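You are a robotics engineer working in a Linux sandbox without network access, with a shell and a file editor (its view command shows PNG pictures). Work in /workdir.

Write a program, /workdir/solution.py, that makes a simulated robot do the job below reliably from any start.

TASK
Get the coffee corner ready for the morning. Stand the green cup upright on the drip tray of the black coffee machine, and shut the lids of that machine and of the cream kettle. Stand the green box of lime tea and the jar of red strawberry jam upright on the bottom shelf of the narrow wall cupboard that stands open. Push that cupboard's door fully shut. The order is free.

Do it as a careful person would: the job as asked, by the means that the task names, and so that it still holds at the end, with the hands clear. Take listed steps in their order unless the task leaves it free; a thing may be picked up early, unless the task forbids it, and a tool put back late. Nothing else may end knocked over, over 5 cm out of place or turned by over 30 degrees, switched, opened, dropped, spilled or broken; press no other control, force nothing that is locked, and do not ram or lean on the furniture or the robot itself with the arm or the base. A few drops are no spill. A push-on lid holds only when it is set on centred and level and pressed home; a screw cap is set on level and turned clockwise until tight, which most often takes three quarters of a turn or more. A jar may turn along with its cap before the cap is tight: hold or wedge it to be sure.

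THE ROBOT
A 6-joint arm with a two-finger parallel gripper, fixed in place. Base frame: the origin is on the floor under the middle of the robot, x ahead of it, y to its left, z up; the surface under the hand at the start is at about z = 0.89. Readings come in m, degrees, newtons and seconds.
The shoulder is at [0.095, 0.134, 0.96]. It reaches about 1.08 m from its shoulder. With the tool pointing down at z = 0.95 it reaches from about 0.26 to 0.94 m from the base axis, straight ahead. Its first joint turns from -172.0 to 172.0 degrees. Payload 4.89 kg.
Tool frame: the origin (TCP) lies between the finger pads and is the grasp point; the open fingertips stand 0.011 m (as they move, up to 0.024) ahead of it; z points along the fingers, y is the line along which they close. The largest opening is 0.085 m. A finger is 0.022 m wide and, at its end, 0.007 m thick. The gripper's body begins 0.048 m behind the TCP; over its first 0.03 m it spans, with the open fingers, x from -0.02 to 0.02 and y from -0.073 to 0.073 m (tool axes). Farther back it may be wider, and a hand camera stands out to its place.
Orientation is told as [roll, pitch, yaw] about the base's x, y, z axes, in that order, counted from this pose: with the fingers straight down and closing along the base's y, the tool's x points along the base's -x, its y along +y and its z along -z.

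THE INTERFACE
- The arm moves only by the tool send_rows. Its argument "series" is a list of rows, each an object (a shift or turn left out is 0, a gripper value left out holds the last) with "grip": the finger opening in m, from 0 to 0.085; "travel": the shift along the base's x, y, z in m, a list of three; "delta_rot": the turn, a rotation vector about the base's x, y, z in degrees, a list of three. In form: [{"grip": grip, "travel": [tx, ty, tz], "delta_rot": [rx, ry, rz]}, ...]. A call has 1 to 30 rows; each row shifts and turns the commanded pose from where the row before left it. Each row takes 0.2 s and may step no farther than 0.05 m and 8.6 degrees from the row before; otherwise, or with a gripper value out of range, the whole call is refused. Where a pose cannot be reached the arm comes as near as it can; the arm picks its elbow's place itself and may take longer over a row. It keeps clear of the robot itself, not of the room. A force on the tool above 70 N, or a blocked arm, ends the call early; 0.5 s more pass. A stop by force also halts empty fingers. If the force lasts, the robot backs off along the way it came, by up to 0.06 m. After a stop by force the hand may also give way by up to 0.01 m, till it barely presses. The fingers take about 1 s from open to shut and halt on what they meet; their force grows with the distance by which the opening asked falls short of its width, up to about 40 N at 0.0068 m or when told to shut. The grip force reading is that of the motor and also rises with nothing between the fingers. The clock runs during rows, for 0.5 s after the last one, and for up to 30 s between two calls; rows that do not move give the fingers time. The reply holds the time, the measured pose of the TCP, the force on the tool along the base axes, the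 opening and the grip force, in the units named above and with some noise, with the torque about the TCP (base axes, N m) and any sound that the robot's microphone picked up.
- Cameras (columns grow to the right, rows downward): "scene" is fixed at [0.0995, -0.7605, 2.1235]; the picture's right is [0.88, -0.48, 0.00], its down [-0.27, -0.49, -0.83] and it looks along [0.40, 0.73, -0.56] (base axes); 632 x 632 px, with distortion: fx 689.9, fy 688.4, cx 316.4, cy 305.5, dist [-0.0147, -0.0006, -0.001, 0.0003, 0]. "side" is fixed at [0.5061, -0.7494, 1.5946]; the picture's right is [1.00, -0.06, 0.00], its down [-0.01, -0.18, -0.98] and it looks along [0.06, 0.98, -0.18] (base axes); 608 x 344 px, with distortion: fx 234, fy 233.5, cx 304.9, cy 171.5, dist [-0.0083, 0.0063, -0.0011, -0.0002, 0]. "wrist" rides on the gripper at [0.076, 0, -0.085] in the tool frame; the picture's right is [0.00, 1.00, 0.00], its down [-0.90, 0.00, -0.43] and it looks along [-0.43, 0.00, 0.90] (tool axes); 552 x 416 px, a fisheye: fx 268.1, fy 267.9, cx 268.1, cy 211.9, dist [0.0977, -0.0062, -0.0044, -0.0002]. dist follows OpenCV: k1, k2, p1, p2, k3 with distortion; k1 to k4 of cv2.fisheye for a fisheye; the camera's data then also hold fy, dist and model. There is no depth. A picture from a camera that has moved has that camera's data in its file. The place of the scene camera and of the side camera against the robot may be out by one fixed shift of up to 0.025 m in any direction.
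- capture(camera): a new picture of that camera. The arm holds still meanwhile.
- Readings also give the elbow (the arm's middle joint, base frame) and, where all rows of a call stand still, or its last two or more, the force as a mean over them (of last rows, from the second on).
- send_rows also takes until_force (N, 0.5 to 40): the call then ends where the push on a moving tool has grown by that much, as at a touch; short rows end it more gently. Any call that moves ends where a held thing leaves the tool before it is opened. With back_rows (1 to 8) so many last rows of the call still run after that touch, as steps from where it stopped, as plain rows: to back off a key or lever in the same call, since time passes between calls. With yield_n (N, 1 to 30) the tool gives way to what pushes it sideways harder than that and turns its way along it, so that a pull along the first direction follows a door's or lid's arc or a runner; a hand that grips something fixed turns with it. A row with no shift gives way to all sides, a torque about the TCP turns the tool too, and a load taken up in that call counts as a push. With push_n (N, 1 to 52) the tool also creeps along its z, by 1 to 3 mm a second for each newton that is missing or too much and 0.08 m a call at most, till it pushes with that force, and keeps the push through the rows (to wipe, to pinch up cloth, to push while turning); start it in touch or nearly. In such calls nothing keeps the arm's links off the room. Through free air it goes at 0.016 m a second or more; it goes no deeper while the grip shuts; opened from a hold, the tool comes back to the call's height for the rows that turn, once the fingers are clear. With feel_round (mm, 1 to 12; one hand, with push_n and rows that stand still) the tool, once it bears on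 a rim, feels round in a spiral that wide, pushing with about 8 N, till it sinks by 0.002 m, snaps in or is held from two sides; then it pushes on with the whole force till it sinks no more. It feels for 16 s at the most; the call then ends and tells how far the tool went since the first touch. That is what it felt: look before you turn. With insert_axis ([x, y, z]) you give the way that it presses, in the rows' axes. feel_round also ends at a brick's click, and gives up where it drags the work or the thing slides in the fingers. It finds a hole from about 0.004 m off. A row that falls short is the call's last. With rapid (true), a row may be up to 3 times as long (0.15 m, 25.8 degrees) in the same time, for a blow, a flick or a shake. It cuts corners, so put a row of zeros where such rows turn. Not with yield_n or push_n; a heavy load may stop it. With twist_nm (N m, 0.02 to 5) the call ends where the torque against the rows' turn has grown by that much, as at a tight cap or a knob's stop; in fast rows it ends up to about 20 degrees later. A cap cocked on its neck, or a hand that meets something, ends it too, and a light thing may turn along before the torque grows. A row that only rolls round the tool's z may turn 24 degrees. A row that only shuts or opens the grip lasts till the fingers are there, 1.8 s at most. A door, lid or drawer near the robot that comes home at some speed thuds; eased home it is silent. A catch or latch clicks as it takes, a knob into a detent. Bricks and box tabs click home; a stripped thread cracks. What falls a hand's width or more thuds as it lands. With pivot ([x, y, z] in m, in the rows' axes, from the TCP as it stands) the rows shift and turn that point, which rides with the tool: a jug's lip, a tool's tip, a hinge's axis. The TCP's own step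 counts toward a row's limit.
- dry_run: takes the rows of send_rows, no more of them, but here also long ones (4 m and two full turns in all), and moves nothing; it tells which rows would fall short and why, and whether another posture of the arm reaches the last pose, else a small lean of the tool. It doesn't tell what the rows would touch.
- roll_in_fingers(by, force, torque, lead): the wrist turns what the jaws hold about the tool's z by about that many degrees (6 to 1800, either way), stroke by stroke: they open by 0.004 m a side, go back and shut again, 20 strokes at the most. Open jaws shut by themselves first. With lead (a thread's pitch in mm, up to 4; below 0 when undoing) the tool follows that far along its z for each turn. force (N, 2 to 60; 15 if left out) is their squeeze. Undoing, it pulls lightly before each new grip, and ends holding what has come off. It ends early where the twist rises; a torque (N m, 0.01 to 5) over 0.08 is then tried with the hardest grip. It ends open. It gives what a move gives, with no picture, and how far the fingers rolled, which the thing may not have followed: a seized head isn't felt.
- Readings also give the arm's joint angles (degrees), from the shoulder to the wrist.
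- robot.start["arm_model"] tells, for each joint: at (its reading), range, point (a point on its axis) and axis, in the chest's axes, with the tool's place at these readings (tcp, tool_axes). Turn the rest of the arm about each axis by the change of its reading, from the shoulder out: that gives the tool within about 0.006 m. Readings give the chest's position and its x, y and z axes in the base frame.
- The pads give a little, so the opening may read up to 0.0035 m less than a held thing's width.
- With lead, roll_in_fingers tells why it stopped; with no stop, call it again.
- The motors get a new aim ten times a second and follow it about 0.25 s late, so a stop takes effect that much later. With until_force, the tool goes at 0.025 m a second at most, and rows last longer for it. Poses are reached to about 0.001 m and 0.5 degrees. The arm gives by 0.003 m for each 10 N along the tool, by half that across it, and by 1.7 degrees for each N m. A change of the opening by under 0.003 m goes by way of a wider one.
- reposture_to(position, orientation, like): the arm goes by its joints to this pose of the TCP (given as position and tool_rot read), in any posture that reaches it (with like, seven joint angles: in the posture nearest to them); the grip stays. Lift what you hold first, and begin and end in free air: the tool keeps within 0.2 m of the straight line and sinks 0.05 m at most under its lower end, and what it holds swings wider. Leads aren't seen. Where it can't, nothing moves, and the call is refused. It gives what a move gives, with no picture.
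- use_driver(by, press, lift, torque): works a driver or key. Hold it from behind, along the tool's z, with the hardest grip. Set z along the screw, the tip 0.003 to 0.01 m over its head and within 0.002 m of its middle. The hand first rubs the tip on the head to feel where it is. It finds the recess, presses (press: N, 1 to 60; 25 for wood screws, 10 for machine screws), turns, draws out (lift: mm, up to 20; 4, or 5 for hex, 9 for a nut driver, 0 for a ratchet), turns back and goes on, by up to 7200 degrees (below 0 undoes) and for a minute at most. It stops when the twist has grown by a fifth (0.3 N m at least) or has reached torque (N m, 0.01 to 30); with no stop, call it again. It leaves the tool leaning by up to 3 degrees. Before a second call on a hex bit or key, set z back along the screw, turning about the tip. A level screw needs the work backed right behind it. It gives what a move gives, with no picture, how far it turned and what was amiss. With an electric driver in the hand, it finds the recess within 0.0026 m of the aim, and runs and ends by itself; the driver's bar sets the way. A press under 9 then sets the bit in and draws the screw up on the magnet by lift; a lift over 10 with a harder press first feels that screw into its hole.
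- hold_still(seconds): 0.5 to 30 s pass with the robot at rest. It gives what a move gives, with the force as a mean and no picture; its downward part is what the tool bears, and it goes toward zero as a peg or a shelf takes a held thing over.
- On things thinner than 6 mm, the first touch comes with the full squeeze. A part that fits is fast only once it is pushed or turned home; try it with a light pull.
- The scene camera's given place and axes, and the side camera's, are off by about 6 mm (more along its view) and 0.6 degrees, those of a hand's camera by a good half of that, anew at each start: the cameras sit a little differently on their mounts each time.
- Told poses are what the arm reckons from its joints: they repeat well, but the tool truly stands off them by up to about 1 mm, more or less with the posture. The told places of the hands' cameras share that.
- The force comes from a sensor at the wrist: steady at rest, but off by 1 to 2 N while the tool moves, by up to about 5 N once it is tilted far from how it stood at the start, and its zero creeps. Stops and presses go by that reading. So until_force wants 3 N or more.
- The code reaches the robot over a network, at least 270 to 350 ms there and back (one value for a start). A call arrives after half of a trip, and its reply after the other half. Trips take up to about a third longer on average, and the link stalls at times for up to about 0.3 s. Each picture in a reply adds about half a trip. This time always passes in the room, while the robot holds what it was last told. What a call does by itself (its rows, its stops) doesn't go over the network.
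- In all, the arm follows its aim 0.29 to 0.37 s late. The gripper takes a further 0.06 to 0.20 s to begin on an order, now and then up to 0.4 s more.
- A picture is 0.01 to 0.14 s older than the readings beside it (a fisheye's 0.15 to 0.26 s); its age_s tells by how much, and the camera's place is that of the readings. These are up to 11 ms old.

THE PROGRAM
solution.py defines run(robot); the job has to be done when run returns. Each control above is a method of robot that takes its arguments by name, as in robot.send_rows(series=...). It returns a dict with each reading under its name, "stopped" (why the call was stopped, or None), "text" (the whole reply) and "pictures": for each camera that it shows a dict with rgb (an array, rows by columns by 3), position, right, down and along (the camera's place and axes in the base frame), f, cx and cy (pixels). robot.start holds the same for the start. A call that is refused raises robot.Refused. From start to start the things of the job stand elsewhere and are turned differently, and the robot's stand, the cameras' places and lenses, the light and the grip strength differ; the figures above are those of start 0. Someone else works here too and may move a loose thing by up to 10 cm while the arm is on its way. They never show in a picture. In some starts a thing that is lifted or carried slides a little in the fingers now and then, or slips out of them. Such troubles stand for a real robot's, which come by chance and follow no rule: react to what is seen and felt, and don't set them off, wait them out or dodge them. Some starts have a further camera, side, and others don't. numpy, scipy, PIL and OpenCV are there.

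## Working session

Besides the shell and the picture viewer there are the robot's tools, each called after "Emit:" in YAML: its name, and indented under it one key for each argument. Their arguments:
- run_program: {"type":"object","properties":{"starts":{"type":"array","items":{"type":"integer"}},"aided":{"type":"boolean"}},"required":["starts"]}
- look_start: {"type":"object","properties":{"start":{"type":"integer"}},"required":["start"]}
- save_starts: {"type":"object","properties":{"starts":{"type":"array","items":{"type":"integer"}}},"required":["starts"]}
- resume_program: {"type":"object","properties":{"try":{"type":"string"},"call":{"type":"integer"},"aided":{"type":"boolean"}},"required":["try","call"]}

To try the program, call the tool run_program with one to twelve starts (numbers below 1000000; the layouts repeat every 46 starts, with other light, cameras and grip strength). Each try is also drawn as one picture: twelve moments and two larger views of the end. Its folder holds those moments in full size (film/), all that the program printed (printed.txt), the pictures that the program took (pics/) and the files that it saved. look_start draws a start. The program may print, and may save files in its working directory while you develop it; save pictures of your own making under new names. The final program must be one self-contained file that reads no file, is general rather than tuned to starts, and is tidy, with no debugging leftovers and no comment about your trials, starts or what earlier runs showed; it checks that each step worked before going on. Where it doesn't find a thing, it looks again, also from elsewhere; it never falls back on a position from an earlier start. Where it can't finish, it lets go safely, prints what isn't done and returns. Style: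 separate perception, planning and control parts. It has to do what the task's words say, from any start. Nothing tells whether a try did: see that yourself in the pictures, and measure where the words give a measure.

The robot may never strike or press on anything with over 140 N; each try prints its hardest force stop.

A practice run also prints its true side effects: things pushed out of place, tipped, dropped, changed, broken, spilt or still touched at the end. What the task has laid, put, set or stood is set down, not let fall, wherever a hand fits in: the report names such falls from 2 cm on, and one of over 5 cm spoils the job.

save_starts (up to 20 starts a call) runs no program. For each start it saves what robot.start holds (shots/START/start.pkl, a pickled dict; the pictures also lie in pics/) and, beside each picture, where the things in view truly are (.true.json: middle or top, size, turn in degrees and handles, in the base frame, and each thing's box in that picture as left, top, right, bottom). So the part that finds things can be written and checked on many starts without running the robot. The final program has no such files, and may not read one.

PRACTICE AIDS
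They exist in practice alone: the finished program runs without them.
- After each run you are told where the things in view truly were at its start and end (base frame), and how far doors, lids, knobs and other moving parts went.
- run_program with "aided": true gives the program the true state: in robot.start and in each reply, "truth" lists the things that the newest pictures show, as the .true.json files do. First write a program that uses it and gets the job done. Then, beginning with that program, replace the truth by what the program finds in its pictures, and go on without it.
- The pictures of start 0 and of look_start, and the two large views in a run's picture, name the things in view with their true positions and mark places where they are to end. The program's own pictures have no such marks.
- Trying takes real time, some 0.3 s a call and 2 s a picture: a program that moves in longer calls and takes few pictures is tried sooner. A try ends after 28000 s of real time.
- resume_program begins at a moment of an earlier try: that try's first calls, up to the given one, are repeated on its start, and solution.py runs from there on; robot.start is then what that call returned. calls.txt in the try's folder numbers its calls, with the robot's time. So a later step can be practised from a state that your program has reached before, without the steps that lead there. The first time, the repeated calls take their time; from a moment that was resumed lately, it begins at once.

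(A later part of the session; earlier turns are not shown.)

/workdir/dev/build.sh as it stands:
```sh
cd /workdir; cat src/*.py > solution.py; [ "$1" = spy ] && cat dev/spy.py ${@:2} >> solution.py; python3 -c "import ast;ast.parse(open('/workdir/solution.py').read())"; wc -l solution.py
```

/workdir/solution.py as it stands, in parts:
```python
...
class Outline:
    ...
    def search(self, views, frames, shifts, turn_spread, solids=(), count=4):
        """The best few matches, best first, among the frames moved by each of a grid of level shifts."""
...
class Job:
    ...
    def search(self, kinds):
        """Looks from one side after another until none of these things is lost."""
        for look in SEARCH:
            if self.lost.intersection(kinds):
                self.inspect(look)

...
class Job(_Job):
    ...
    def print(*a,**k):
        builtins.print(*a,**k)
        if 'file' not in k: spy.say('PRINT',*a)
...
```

```bash
cd /workdir; cat src/b_shapes.py src/c1_view.py src/c2_fit.py
```

```text
# ======================================================================================
# Shapes of the hand, the furniture, the appliances and the loose things
# ======================================================================================

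OPEN = 0.085
HAND_CAMERA = np.array([0.076, 0, -0.085])


def finger_advance(opening):
    """How far the fingertips move ahead as the jaws close to this opening."""
    return 0.013 * (1 - (min(opening, OPEN) / OPEN) ** 2.3)


def hand_spheres(opening):
    """Rows of (x, y, z, radius) in the tool frame that cover the hand; the first eight are the fingers."""
    y, z = opening / 2, finger_advance(opening)
    paired = [(0, y + 0.004, z + 0.002, 0.011), (0, y + 0.005, z - 0.01, 0.011), (0, y + 0.006, z - 0.023, 0.012),
              (0, y + 0.018, z - 0.042, 0.016), (0, y / 2 + 0.037, -0.064, 0.016), (0, y / 4 + 0.045, -0.086, 0.016),
              (0, 0.026, -0.076, 0.021), (-0.04, 0.008, -0.089, 0.017), (-0.04, 0.008, -0.11, 0.017)]
    single = [(0, 0, -0.068, 0.023), (0.081, 0, -0.098, 0.02), (0.052, 0, -0.113, 0.012)]
    single += [(0, 0, depth, 0.041) for depth in np.linspace(-0.115, -0.268, 6)]
    return np.array([(x, s * y, z, r) for x, y, z, r in paired for s in (-1, 1)] + single)


def hand_clouds(opening):
    """Clouds of points in the tool frame whose hulls cover what the hand camera sees of the hand."""
    y, z = opening / 2, finger_advance(opening)
    finger = grid((-0.011, 0.011), (y, y + 0.01), (z - 0.03, z + 0.011))
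    link = [(0, -0.08), (y - 0.008, z - 0.04), (y + 0.01, z - 0.027), (y + 0.031, z - 0.034), (y / 2 + 0.052, -0.08)]
    palm = [(0, -0.08), (0, -0.049), (0.017, -0.049), (0.04, -0.08)]
    clouds = [finger] + [np.insert(flat, 0, 0.0135, axis=1) for flat in (link, palm)]
    return [cloud * (1, side, 1) for cloud in clouds for side in (-1, 1)]


COUNTER_Z, TRAY_Z, SHELF_Z = 0.89, 0.912, 1.497

# Kitchen frame: origin on the floor under the cupboard door's hinge, x to the right along
# the wall, y into the wall.
FURNITURE = [
    block((-3, 3), (-0.30, 0.5), (0, COUNTER_Z)),               # counter
    block((-3, 3), (-0.34, 0.5), (0, 0.86)),                    # its fronts, handles and knobs
    block((-3, 3), (0.315, 1), (0, 3)),                         # wall
    block((-2, -0.60), (-0.23, 0.3), (0.8, 0.90)),              # draining board
    block((0.035, 0.65), (-0.25, 0.28), (0.8, 0.935)),          # hob
    block((-0.40, 0), (0.02, 0.4), (1.48, SHELF_Z)),            # bottom shelf
    block((-0.40, 0), (0.04, 0.4), (1.703, 2.2)),               # upper shelf with its jars
    block((-0.40, 0), (0.23, 0.4), (1.48, 1.72)),               # packets at the back
    block((-0.40, -0.382), (0.02, 0.4), (1.48, 2.2)),           # cupboard's left side
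    block((-0.014, 0.003), (0.02, 0.4), (1.48, 2.2)),           # cupboard's right side
    block((-3, -0.399), (0, 0.4), (1.475, 2.2)),                # neighbouring cupboards
    block((-0.45, -0.42), (-0.04, 0), (1.50, 1.66)),            # their nearest handle
    block((0, 0.65), (-0.16, 0.4), (1.66, 2.2)),                # cooker hood
    block((-1.5, 1.0), (-2, -0.85), (0, 1.0)),                  # table and chairs
]
WORKTOP = (-0.66, 0.08), (-0.30, 0.12)                          # where loose things may be
SHELF = (-0.36, -0.04), (0.05, 0.13)
BACK_STRIP = (-0.55, 0.0), (-0.05, 0.2)                         # where appliances may be
UNSURVEYED = [                                                  # kept clear of until it has been looked at
    block(*WORKTOP, (0.8, 1.02)),
    block((-0.6, 0.03), (-0.03, 0.3), (0.8, 1.19)),
    block((-0.6, 0.03), (0.06, 0.3), (0.8, 1.37)),
    block((-0.03, 0.04), (-0.4, 0), (1.48, 2.2)),
]

# Brewer frame: origin under the middle of the drip tray, y toward the machine's back.
BREWER = [
    block((-0.077, 0.077), (-0.066, 0.25), (0.8, TRAY_Z), 0.06),    # foot
    block((-0.055, 0.055), (0.06, 0.25), (0.8, 1.12), 0.025),       # column and tank
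    block((-0.058, 0.058), (-0.016, 0.138), (1.07, 1.172), 0.05),   # head with its buttons
    block((-0.045, 0.045), (0.01, 0.12), (1.05, 1.1), 0.04),        # underside of the head
    post(0, 0.003, 0.011, (1.035, 1.1)),                            # spout
]

# Kettle frame: origin under the middle of the body, y away from the handle.
KETTLE = [
    post(0, 0, 0.09, (0.8, 0.925)),                             # base
    post(0, 0, 0.08, (0.8, 1.0)),                               # body
    post(0, 0, 0.069, (0.8, 1.105)),
    block((-0.014, 0.014), (-0.137, 0), (0.93, 1.10)),          # handle
    post(-0.085, -0.054, 0.022, (0.8, 0.945)),                  # switch
]


@dataclass(eq=False)
class Flap:
    """A hinged part. In its own frame x runs from the hinge to the free edge, y out of its
    outer face and z along the hinge; it opens by turning about z."""
    name: str
    owner: str
    hinge: Frame
    solids: list
    widest: float

    def frame(self, owner_frame, angle):
        return owner_frame @ self.hinge @ Frame.level(0, 0, 0, angle)


BREWER_LID = Flap("coffee machine's lid", "brewer", Frame((0, 0.132, 1.175), np.c_[-Y, Z, -X]),
                  [block((0, 0.148), (0, 0.031), (-0.06, 0.06)),
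                   block((0.14, 0.173), (0.004, 0.016), (-0.018, 0.018))], 80)
KETTLE_LID = Flap("kettle's lid", "kettle", Frame((0, -0.059, 1.105), np.c_[Y, Z, X]),
                  [block((0, 0.104), (-0.012, 0.012), (-0.057, 0.057)),
                   block((0.062, 0.087), (0, 0.027), (-0.012, 0.012))], 82)
DOOR = Flap("cupboard door", "kitchen", Frame.level(0, 0, 1.481, 180),
            [block((0, 0.396), (-0.019, 0), (0, 0.7)),
             block((0.358, 0.374), (0, 0.038), (0.025, 0.175))], 95)
FLAPS = (BREWER_LID, KETTLE_LID, DOOR)


@dataclass(eq=False)
class Kind:
    """A loose thing. Its frame's origin is the middle of its foot."""
    name: str
    body: Solid
    handle: list = field(default_factory=list)

    @property
    def height(self):
        return 2 * self.body.half[2]

    @property
    def round(self):
        return self.body.rounding > 0

    @property
    def solids(self):
        return [self.body] + self.handle

    @property
    def hull(self):
        """Points spread over the outside."""
        parts = [solid.frame(grid(*[(-1, 0, 1)] * 3) * solid.half) for solid in self.solids if not solid.rounding]
        if self.round:
            parts += [ring(self.body.rounding, z, 12) for z in (0, self.height / 2, self.height)]
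        return np.vstack(parts)


CUP = Kind("cup", post(0, 0, 0.035, (0, 0.078)), [block((0.035, 0.074), (-0.006, 0.006), (0.016, 0.072))])
JAR = Kind("jam jar", post(0, 0, 0.035, (0, 0.094)))
BOX = Kind("tea box", block((-0.04, 0.04), (-0.03, 0.03), (0, 0.12)))
KINDS = (BOX, JAR, CUP)


@dataclass
class Scene:
    """What is known of the room: frames of the fixtures and things, angles of the flaps, grasps that failed."""
    kitchen: Frame
    brewer: Frame = None
    kettle: Frame = None
    angles: dict = field(default_factory=dict)
    things: dict = field(default_factory=dict)
    failed_grasps: list = field(default_factory=list)

    def flap_frame(self, flap, angle=None):
        return flap.frame(getattr(self, flap.owner), self.angles[flap] if angle is None else angle)

    def with_thing(self, kind, frame):
        return replace(self, things={**self.things, kind: frame})

    def solids(self, without=None):
        solids = placed(FURNITURE, self.kitchen)
        if self.brewer and self.kettle:
            solids += placed(BREWER, self.brewer) + placed(KETTLE, self.kettle)
        else:
            solids += placed(UNSURVEYED, self.kitchen)
        for flap in self.angles:
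            if flap is not without:
                solids += placed(flap.solids, self.flap_frame(flap))
        for kind, frame in self.things.items():
            if kind is not without:
                solids += placed(kind.solids, frame)
        return solids


# ======================================================================================
# Perception
# ======================================================================================

def ramp(values, low, high):
    return np.clip((values - low) / (high - low), 0, 1)


def blurred(image, sigma):
    return cv2.GaussianBlur(image, (0, 0), sigma)


def in_sight(points, eye, solids, depth):
    """For which points the line to the eye runs no deeper than this through any of the solids."""
    seen = np.ones(len(points), bool)
    for solid in solids:
        sight = points[:, None] + np.geomspace(0.015, 0.8, 28)[:, None] * (eye - points[:, None])
        seen &= solid.distance(sight).min(1) > -depth
    return seen


class Colours:
    """A picture's pixels against the grey of the room; each method rates them from 0 to 1."""

    def __init__(self, rgb):
        pixels = rgb[::4, ::4].reshape(-1, 3)
        low, high = pixels.min(1), pixels.max(1)
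        pale = pixels[(low >= np.median(low) * 0.7) & (high < 1.3 * low)]
        self.logs = np.log((rgb + 4) / (np.median(pale if len(pale) else pixels, 0) + 4))
        red, green, blue = np.moveaxis(self.logs, -1, 0)
        self.green, self.warm, self.light = 2 * green - red - blue, red - blue, np.exp(self.logs.max(-1))

    def deep_green(self):
        return ramp(self.green - 2 * self.warm, 0.38, 0.68) * ramp(self.green, 0.1, 0.25)

    def pale_green(self):
        return (ramp(self.green, 0.1, 0.22) * ramp(self.green - self.warm, 0, 0.12)
                * ramp(self.green - 4 * self.warm, 0.65, 0.45) * ramp(blurred(self.deep_green(), 4), 0.3, 0.12))

    def jam(self):
        return ramp(self.warm - self.green, 0.1, 0.36) * ramp(self.light, 0.08, 0.2)

    def black(self):
        return ramp(self.light, 0.6, 0.3)

    def cream(self):
        return ramp(self.warm + self.green, 0.08, 0.2) * ramp(self.warm, 0.4, 0.3) * ramp(self.light, 0.5, 0.8)

    def wood(self):
        return ramp(self.warm, 0.17, 0.3) * ramp(np.abs(self.green), 0.2, 0.1)


class View:
    """A picture with its camera. The pixels of `hidden` clouds of points don't count."""

    def __init__(self, picture, hidden=(), correction=Frame()):
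        axes = Rotation.from_matrix(np.c_[picture["right"], picture["down"], picture["along"]]).as_matrix()
        self.frame = Frame(picture["position"], axes) @ correction
        self.focal = np.array([picture["f"], picture.get("fy", picture["f"])])
        self.centre = np.array([picture["cx"], picture["cy"]])
        self.fisheye = picture.get("model") == "fisheye"
        self.radial = np.r_[1, picture.get("dist", ())[:4 if self.fisheye else 2]][::-1]
        self.colours = Colours(blurred(np.asarray(picture["rgb"], np.float32), 0.8))
        rows, columns = np.indices(self.colours.light.shape)
        in_lens = np.hypot(columns - self.centre[0], rows - self.centre[1]) < (1.2 if self.fisheye else 9) * self.focal[0]
        self.mask = in_lens.astype(np.float32)
        for cloud in hidden:
            cv2.fillConvexPoly(self.mask, cv2.convexHull(self.project(cloud).astype(np.int32)), 0)
        self.mask = cv2.erode(self.mask, np.ones((7, 7)))
        self._tones, self._borders = {}, {}

    def corrected(self, correction):
        view = copy.copy(self)
        view.frame = self.frame @ correction
        return view

    def project(self, points):
        local = self.frame.local(points)
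        radius = norm(local[..., :2]) + 1e-9
        angle = np.minimum(np.arctan2(radius, local[..., 2]), 1.25)
        spread = angle if self.fisheye else np.tan(angle)
        return local[..., :2] * (spread * np.polyval(self.radial, spread ** 2) / radius)[..., None] * self.focal + self.centre

    @staticmethod
    def sample(image, pixels):
        """The image's values at a table of pixels; zero outside it."""
        return cv2.remap(image, pixels.astype(np.float32), None, cv2.INTER_LINEAR)

    def tone(self, tone):
        if tone not in self._tones:
            self._tones[tone] = tone(self.colours)
        return self._tones[tone]

    def borders(self, tone, blur):
        """Without a tone: edges, as vectors at twice their normal's angle. With a tone: its
        gradient. Both are spread by the blur and are about 1 long on a clear border."""
        if (tone, blur) not in self._borders:
            if tone is None:
                down, right = np.gradient(np.exp(0.5 * self.colours.logs), axis=(0, 1))
                field_ = np.dstack([dot(right, right) - dot(down, down), 2 * dot(right, down)])
                field_ /= (cv2.dilate(norm(field_), np.ones((5, 5))) + 0.025 ** 2)[..., None]
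            else:
                field_ = np.dstack(np.gradient(self.tone(tone))[::-1]) * 2.5
            self._borders[tone, blur] = blurred(field_ * self.mask[..., None], blur) * float(np.hypot(blur, 1))
        return self._borders[tone, blur]

    def shows(self, points, solids=()):
        """Which points lie in the picture and behind none of the solids."""
        in_picture = self.sample(self.mask, self.project(points)[None])[0] > 0.9
        return in_picture & in_sight(points, self.frame.origin, solids, 0.003)


# ---- Fitting outlines to pictures ----------------------------------------------------

@dataclass
class Part:
    """A convex cloud of points, seen by its silhouette, or else a line through its points.
    The tone lies inside the silhouette, or to the right of the line."""
    points: np.ndarray
    tone: object = None
    cloud: bool = True

    def trace(self, eye, spacing, opaque=()):
        """Points of the outline that the eye sees past the opaque solids, and its direction at them."""
        corners = self.points
        if self.cloud:
            rays = unit(corners - eye)
            ahead = unit(rays.mean(0))
            right = unit(np.cross(ahead, (0.3, 0.5, 0.8)))
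            flat = rays @ np.c_[right, np.cross(ahead, right)] / np.maximum(rays @ ahead, 0.05)[:, None]
            rim = cv2.convexHull(flat.astype(np.float32) * 1000, returnPoints=False)[:, 0]
            corners = corners[np.r_[rim, rim[0]]]
        lengths = np.r_[0, np.cumsum(norm(np.diff(corners, axis=0)))]
        marks = np.arange(spacing / 2, lengths[-1], spacing)
        sides = np.searchsorted(lengths, marks) - 1
        directions = unit(np.diff(corners, axis=0))[sides]
        points = corners[sides] + (marks - lengths[sides])[:, None] * directions
        seen = in_sight(points, eye, opaque, 0.001)
        return points[seen], directions[seen]


def line(*points, tone=None):
    return Part(np.array(points, float), tone, cloud=False)


def turned(profile, tone=None, ys=(0,)):
    """A round part from pairs of radius and height; with two places along y it is oblong."""
    return Part(np.vstack([ring(radius, z, 36, y=y) for radius, z in profile for y in ys]), tone)


@dataclass
class Match:
    frame: Frame
    score: float        # how well the outline lies on borders, from about 0 to 1
    shown: float        # the share of the outline that the best view shows

    @property
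    def merit(self):
        return self.score * self.shown ** 0.7


def offset_frames(frame, offsets, pivot):
    """Origins and axes of the frame after rows of (shift, rotation vector) in the pivot's axes."""
    turns = Rotation.from_rotvec(offsets[:, 3:] @ pivot.axes.T, degrees=True).as_matrix()
    return pivot(offsets[:, :3]) + dot(turns, (frame.origin - pivot.origin)[..., None, :]), turns @ frame.axes


def offset_frame(frame, offset, pivot):
    origins, axes = offset_frames(frame, offset[None], pivot)
    return Frame(origins[0], axes[0])


def square(width, step, axes=np.eye(3)):
    """Shifts that cover a level square."""
    return grid(*[np.arange(step - width, width, 2 * step) / 2] * 2, [0]) @ axes.T


@dataclass
class Marks:
    """Points of an outline to be looked for in a view, and its direction at them."""
    view: View
    tone: object
    points: np.ndarray
    directions: np.ndarray

    def on_border(self, origins, axes, tolerance):
        """For each placement, how well each point lies on a border that runs its way."""
        view, turned_axes = self.view, axes.swapaxes(1, 2)
        points = origins[:, None] + self.points @ turned_axes
        pixels = view.project(points)
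        x, y = np.moveaxis(unit(view.project(points + 1e-4 * self.directions @ turned_axes) - pixels), -1, 0)
        reach = tolerance * view.focal[0] / np.median(norm(points[len(points) // 2] - view.frame.origin))
        blur = 2.0 ** np.clip(np.round(np.log2(reach + 0.1)), 0, 3)
        edges = dot(view.sample(view.borders(None, blur), pixels), np.stack([y * y - x * x, -2 * x * y], -1))
        edges = np.clip(edges, -0.5, 1)
        if self.tone is None:
            return edges
        return 0.4 * edges + 0.6 * dot(view.sample(view.borders(self.tone, blur), pixels), np.stack([-y, x], -1))


@dataclass
class Outline:
    """What a thing looks like, and the means to find its frame in views. The skin is a cloud of
    points on its flanks; those that face the camera must show its tone. Opaque solids hide its far side."""
    parts: list
    spacing: float
    skin: Part = None
    opaque: tuple = ()
    tolerance: float = 0.002

    def scorer(self, views, frame, solids=None):
        """A function that scores placements near the frame, and the share of the outline that counts:
        with solids, only what they leave in sight."""
        marks, flanks, shown = [], [], 0.0
        for view in views:
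            eye = frame.local(view.frame.origin)
            traces = [part.trace(eye, self.spacing, self.opaque) for part in self.parts]
            points, directions = map(np.vstack, zip(*traces))
            tones = np.repeat([part.tone for part in self.parts], [len(trace[0]) for trace in traces])
            keep = np.ones(len(points), bool) if solids is None else view.shows(frame(points), solids)
            shown = max(shown, keep.sum() / max(len(keep), 1))
            for tone in dict.fromkeys(tones[keep]):
                marks.append(Marks(view, tone, points[keep & (tones == tone)], directions[keep & (tones == tone)]))
            if self.skin:
                facing = dot(unit(self.skin.points * (1, 1, 0)), unit(eye - self.skin.points))
                flanks += [(view, self.skin.points[facing > 0.65 * facing.max()])] * int(facing.max() > 0.3)

        def scores(origins, axes, tolerance):
            total = sum((group.on_border(origins, axes, tolerance).sum(1) for group in marks), np.zeros(len(origins)))
            for view, points in flanks:
                pixels = view.project(origins[:, None] + points @ axes.swapaxes(1, 2))
                total *= 0.2 + 0.8 * ramp(view.sample(view.tone(self.skin.tone), pixels).mean(1), 0.05, 0.4)
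            return total / max(sum(len(group.points) for group in marks), 1)

        return scores, shown

    def rate(self, views, frame, solids=()):
        scores, shown = self.scorer(views, frame, solids)
        return Match(frame, scores(frame.origin[None], frame.axes[None], self.tolerance)[0], shown)

    def fit(self, views, frame, spread, solids=(), pivot=None, pull=0.0):
        """The best frame near a given one. Random offsets, at first with the given spread of
        shifts and turns in the pivot's axes, are narrowed down on those that score best.
        The pull is the score that an offset as large as the spread has to gain."""
        random, freedoms = np.random.default_rng(0), np.count_nonzero(spread)
        corners = np.vstack([part.points[::5] for part in self.parts])
        pivot = pivot or Frame(frame(corners.mean(0)))
        mean, scatter, best = np.zeros(6), np.diag(spread), frame
        for step in range(6 + 2 * freedoms):
            if step % 3 == 0:
                scores, _ = self.scorer(views, best, solids)
            offsets = mean + random.standard_normal((30 + 25 * freedoms, len(scatter))) @ scatter
            origins, axes = offset_frames(frame, offsets, pivot)
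            tolerance = 0.5 * norm((origins[:, None] + corners @ axes.swapaxes(1, 2)).std(0)).mean()
            costs = pull * norm(offsets / np.maximum(spread, 1e-9)) ** 2 - scores(origins, axes, tolerance)
            chosen = offsets[np.argsort(costs)[:len(offsets) // 6]]
            scatter, mean = (chosen - (mean + chosen.mean(0)) / 2) / np.sqrt(0.8 * len(chosen)), chosen.mean(0)
            best = offset_frame(frame, mean, pivot)
        return self.rate(views, best, solids)

    def search(self, views, frames, shifts, turn_spread, solids=(), count=4):
        """The best few matches, best first, among the frames moved by each of a grid of level shifts."""
        step = norm(shifts[1] - shifts[0])
        size = norm(np.vstack([part.points for part in self.parts]).std(0))
        rated, found = [], []
        for frame in frames:
            scores = self.scorer(views, frame)[0](frame.origin + shifts, frame.axes[None], step / 2)
            rated.append((scores.max(), Frame(frame.origin + shifts[np.argmax(scores)], frame.axes)))
        for _, frame in sorted(rated, key=lambda pair: -pair[0]):
            apart = [norm(frame.origin - other.origin) + size * norm(frame.axes - other.axes).max() for other in found]
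            if len(found) < count and min(apart, default=1) > 2 * step:
                found.append(frame)
        spread = (0.6 * step, 0.6 * step, 0, 0, 0, turn_spread)
        return sorted((self.fit(views, frame, spread, solids) for frame in found), key=lambda match: -match.score)
```

```bash
cd /workdir; bash dev/build.sh; python3 - <<'E'
import ast,re,collections
s=open('/workdir/solution.py').read();t=ast.parse(s)
words=collections.Counter(re.findall(r'[A-Za-z_]\w*',s))
names=[n.name for n in ast.walk(t) if isinstance(n,(ast.FunctionDef,ast.ClassDef))]
names+=[x.id for n in t.body if isinstance(n,ast.Assign) for tg in n.targets for x in ast.walk(tg) if isinstance(x,ast.Name)]
names+=[a.asname or a.name for n in t.body if isinstance(n,(ast.Import,ast.ImportFrom)) for a in n.names]
print('unused',[n for n in names if words[n]<2])
print('longest line',max(map(len,s.split('\n'))), [w for w in ('truth','open','pickle','sleep','time','start') if words[w]])
print([l for l in s.split('\n') if re.search(r'truth|open\(|pickle|trial|debug|TODO',l)])
E
```

```text
1734 solution.py
unused ['run', '__call__', '__matmul__']
longest line 126 ['open', 'start']
[]
```

```bash
cd /workdir; md5sum solution.py; cat src/*.py | md5sum; cp solution.py dev/solution_final1.py
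```

```text
9d73eb7bfbb8fe2a4e4004e1e9056bdc  solution.py
9d73eb7bfbb8fe2a4e4004e1e9056bdc  -
```

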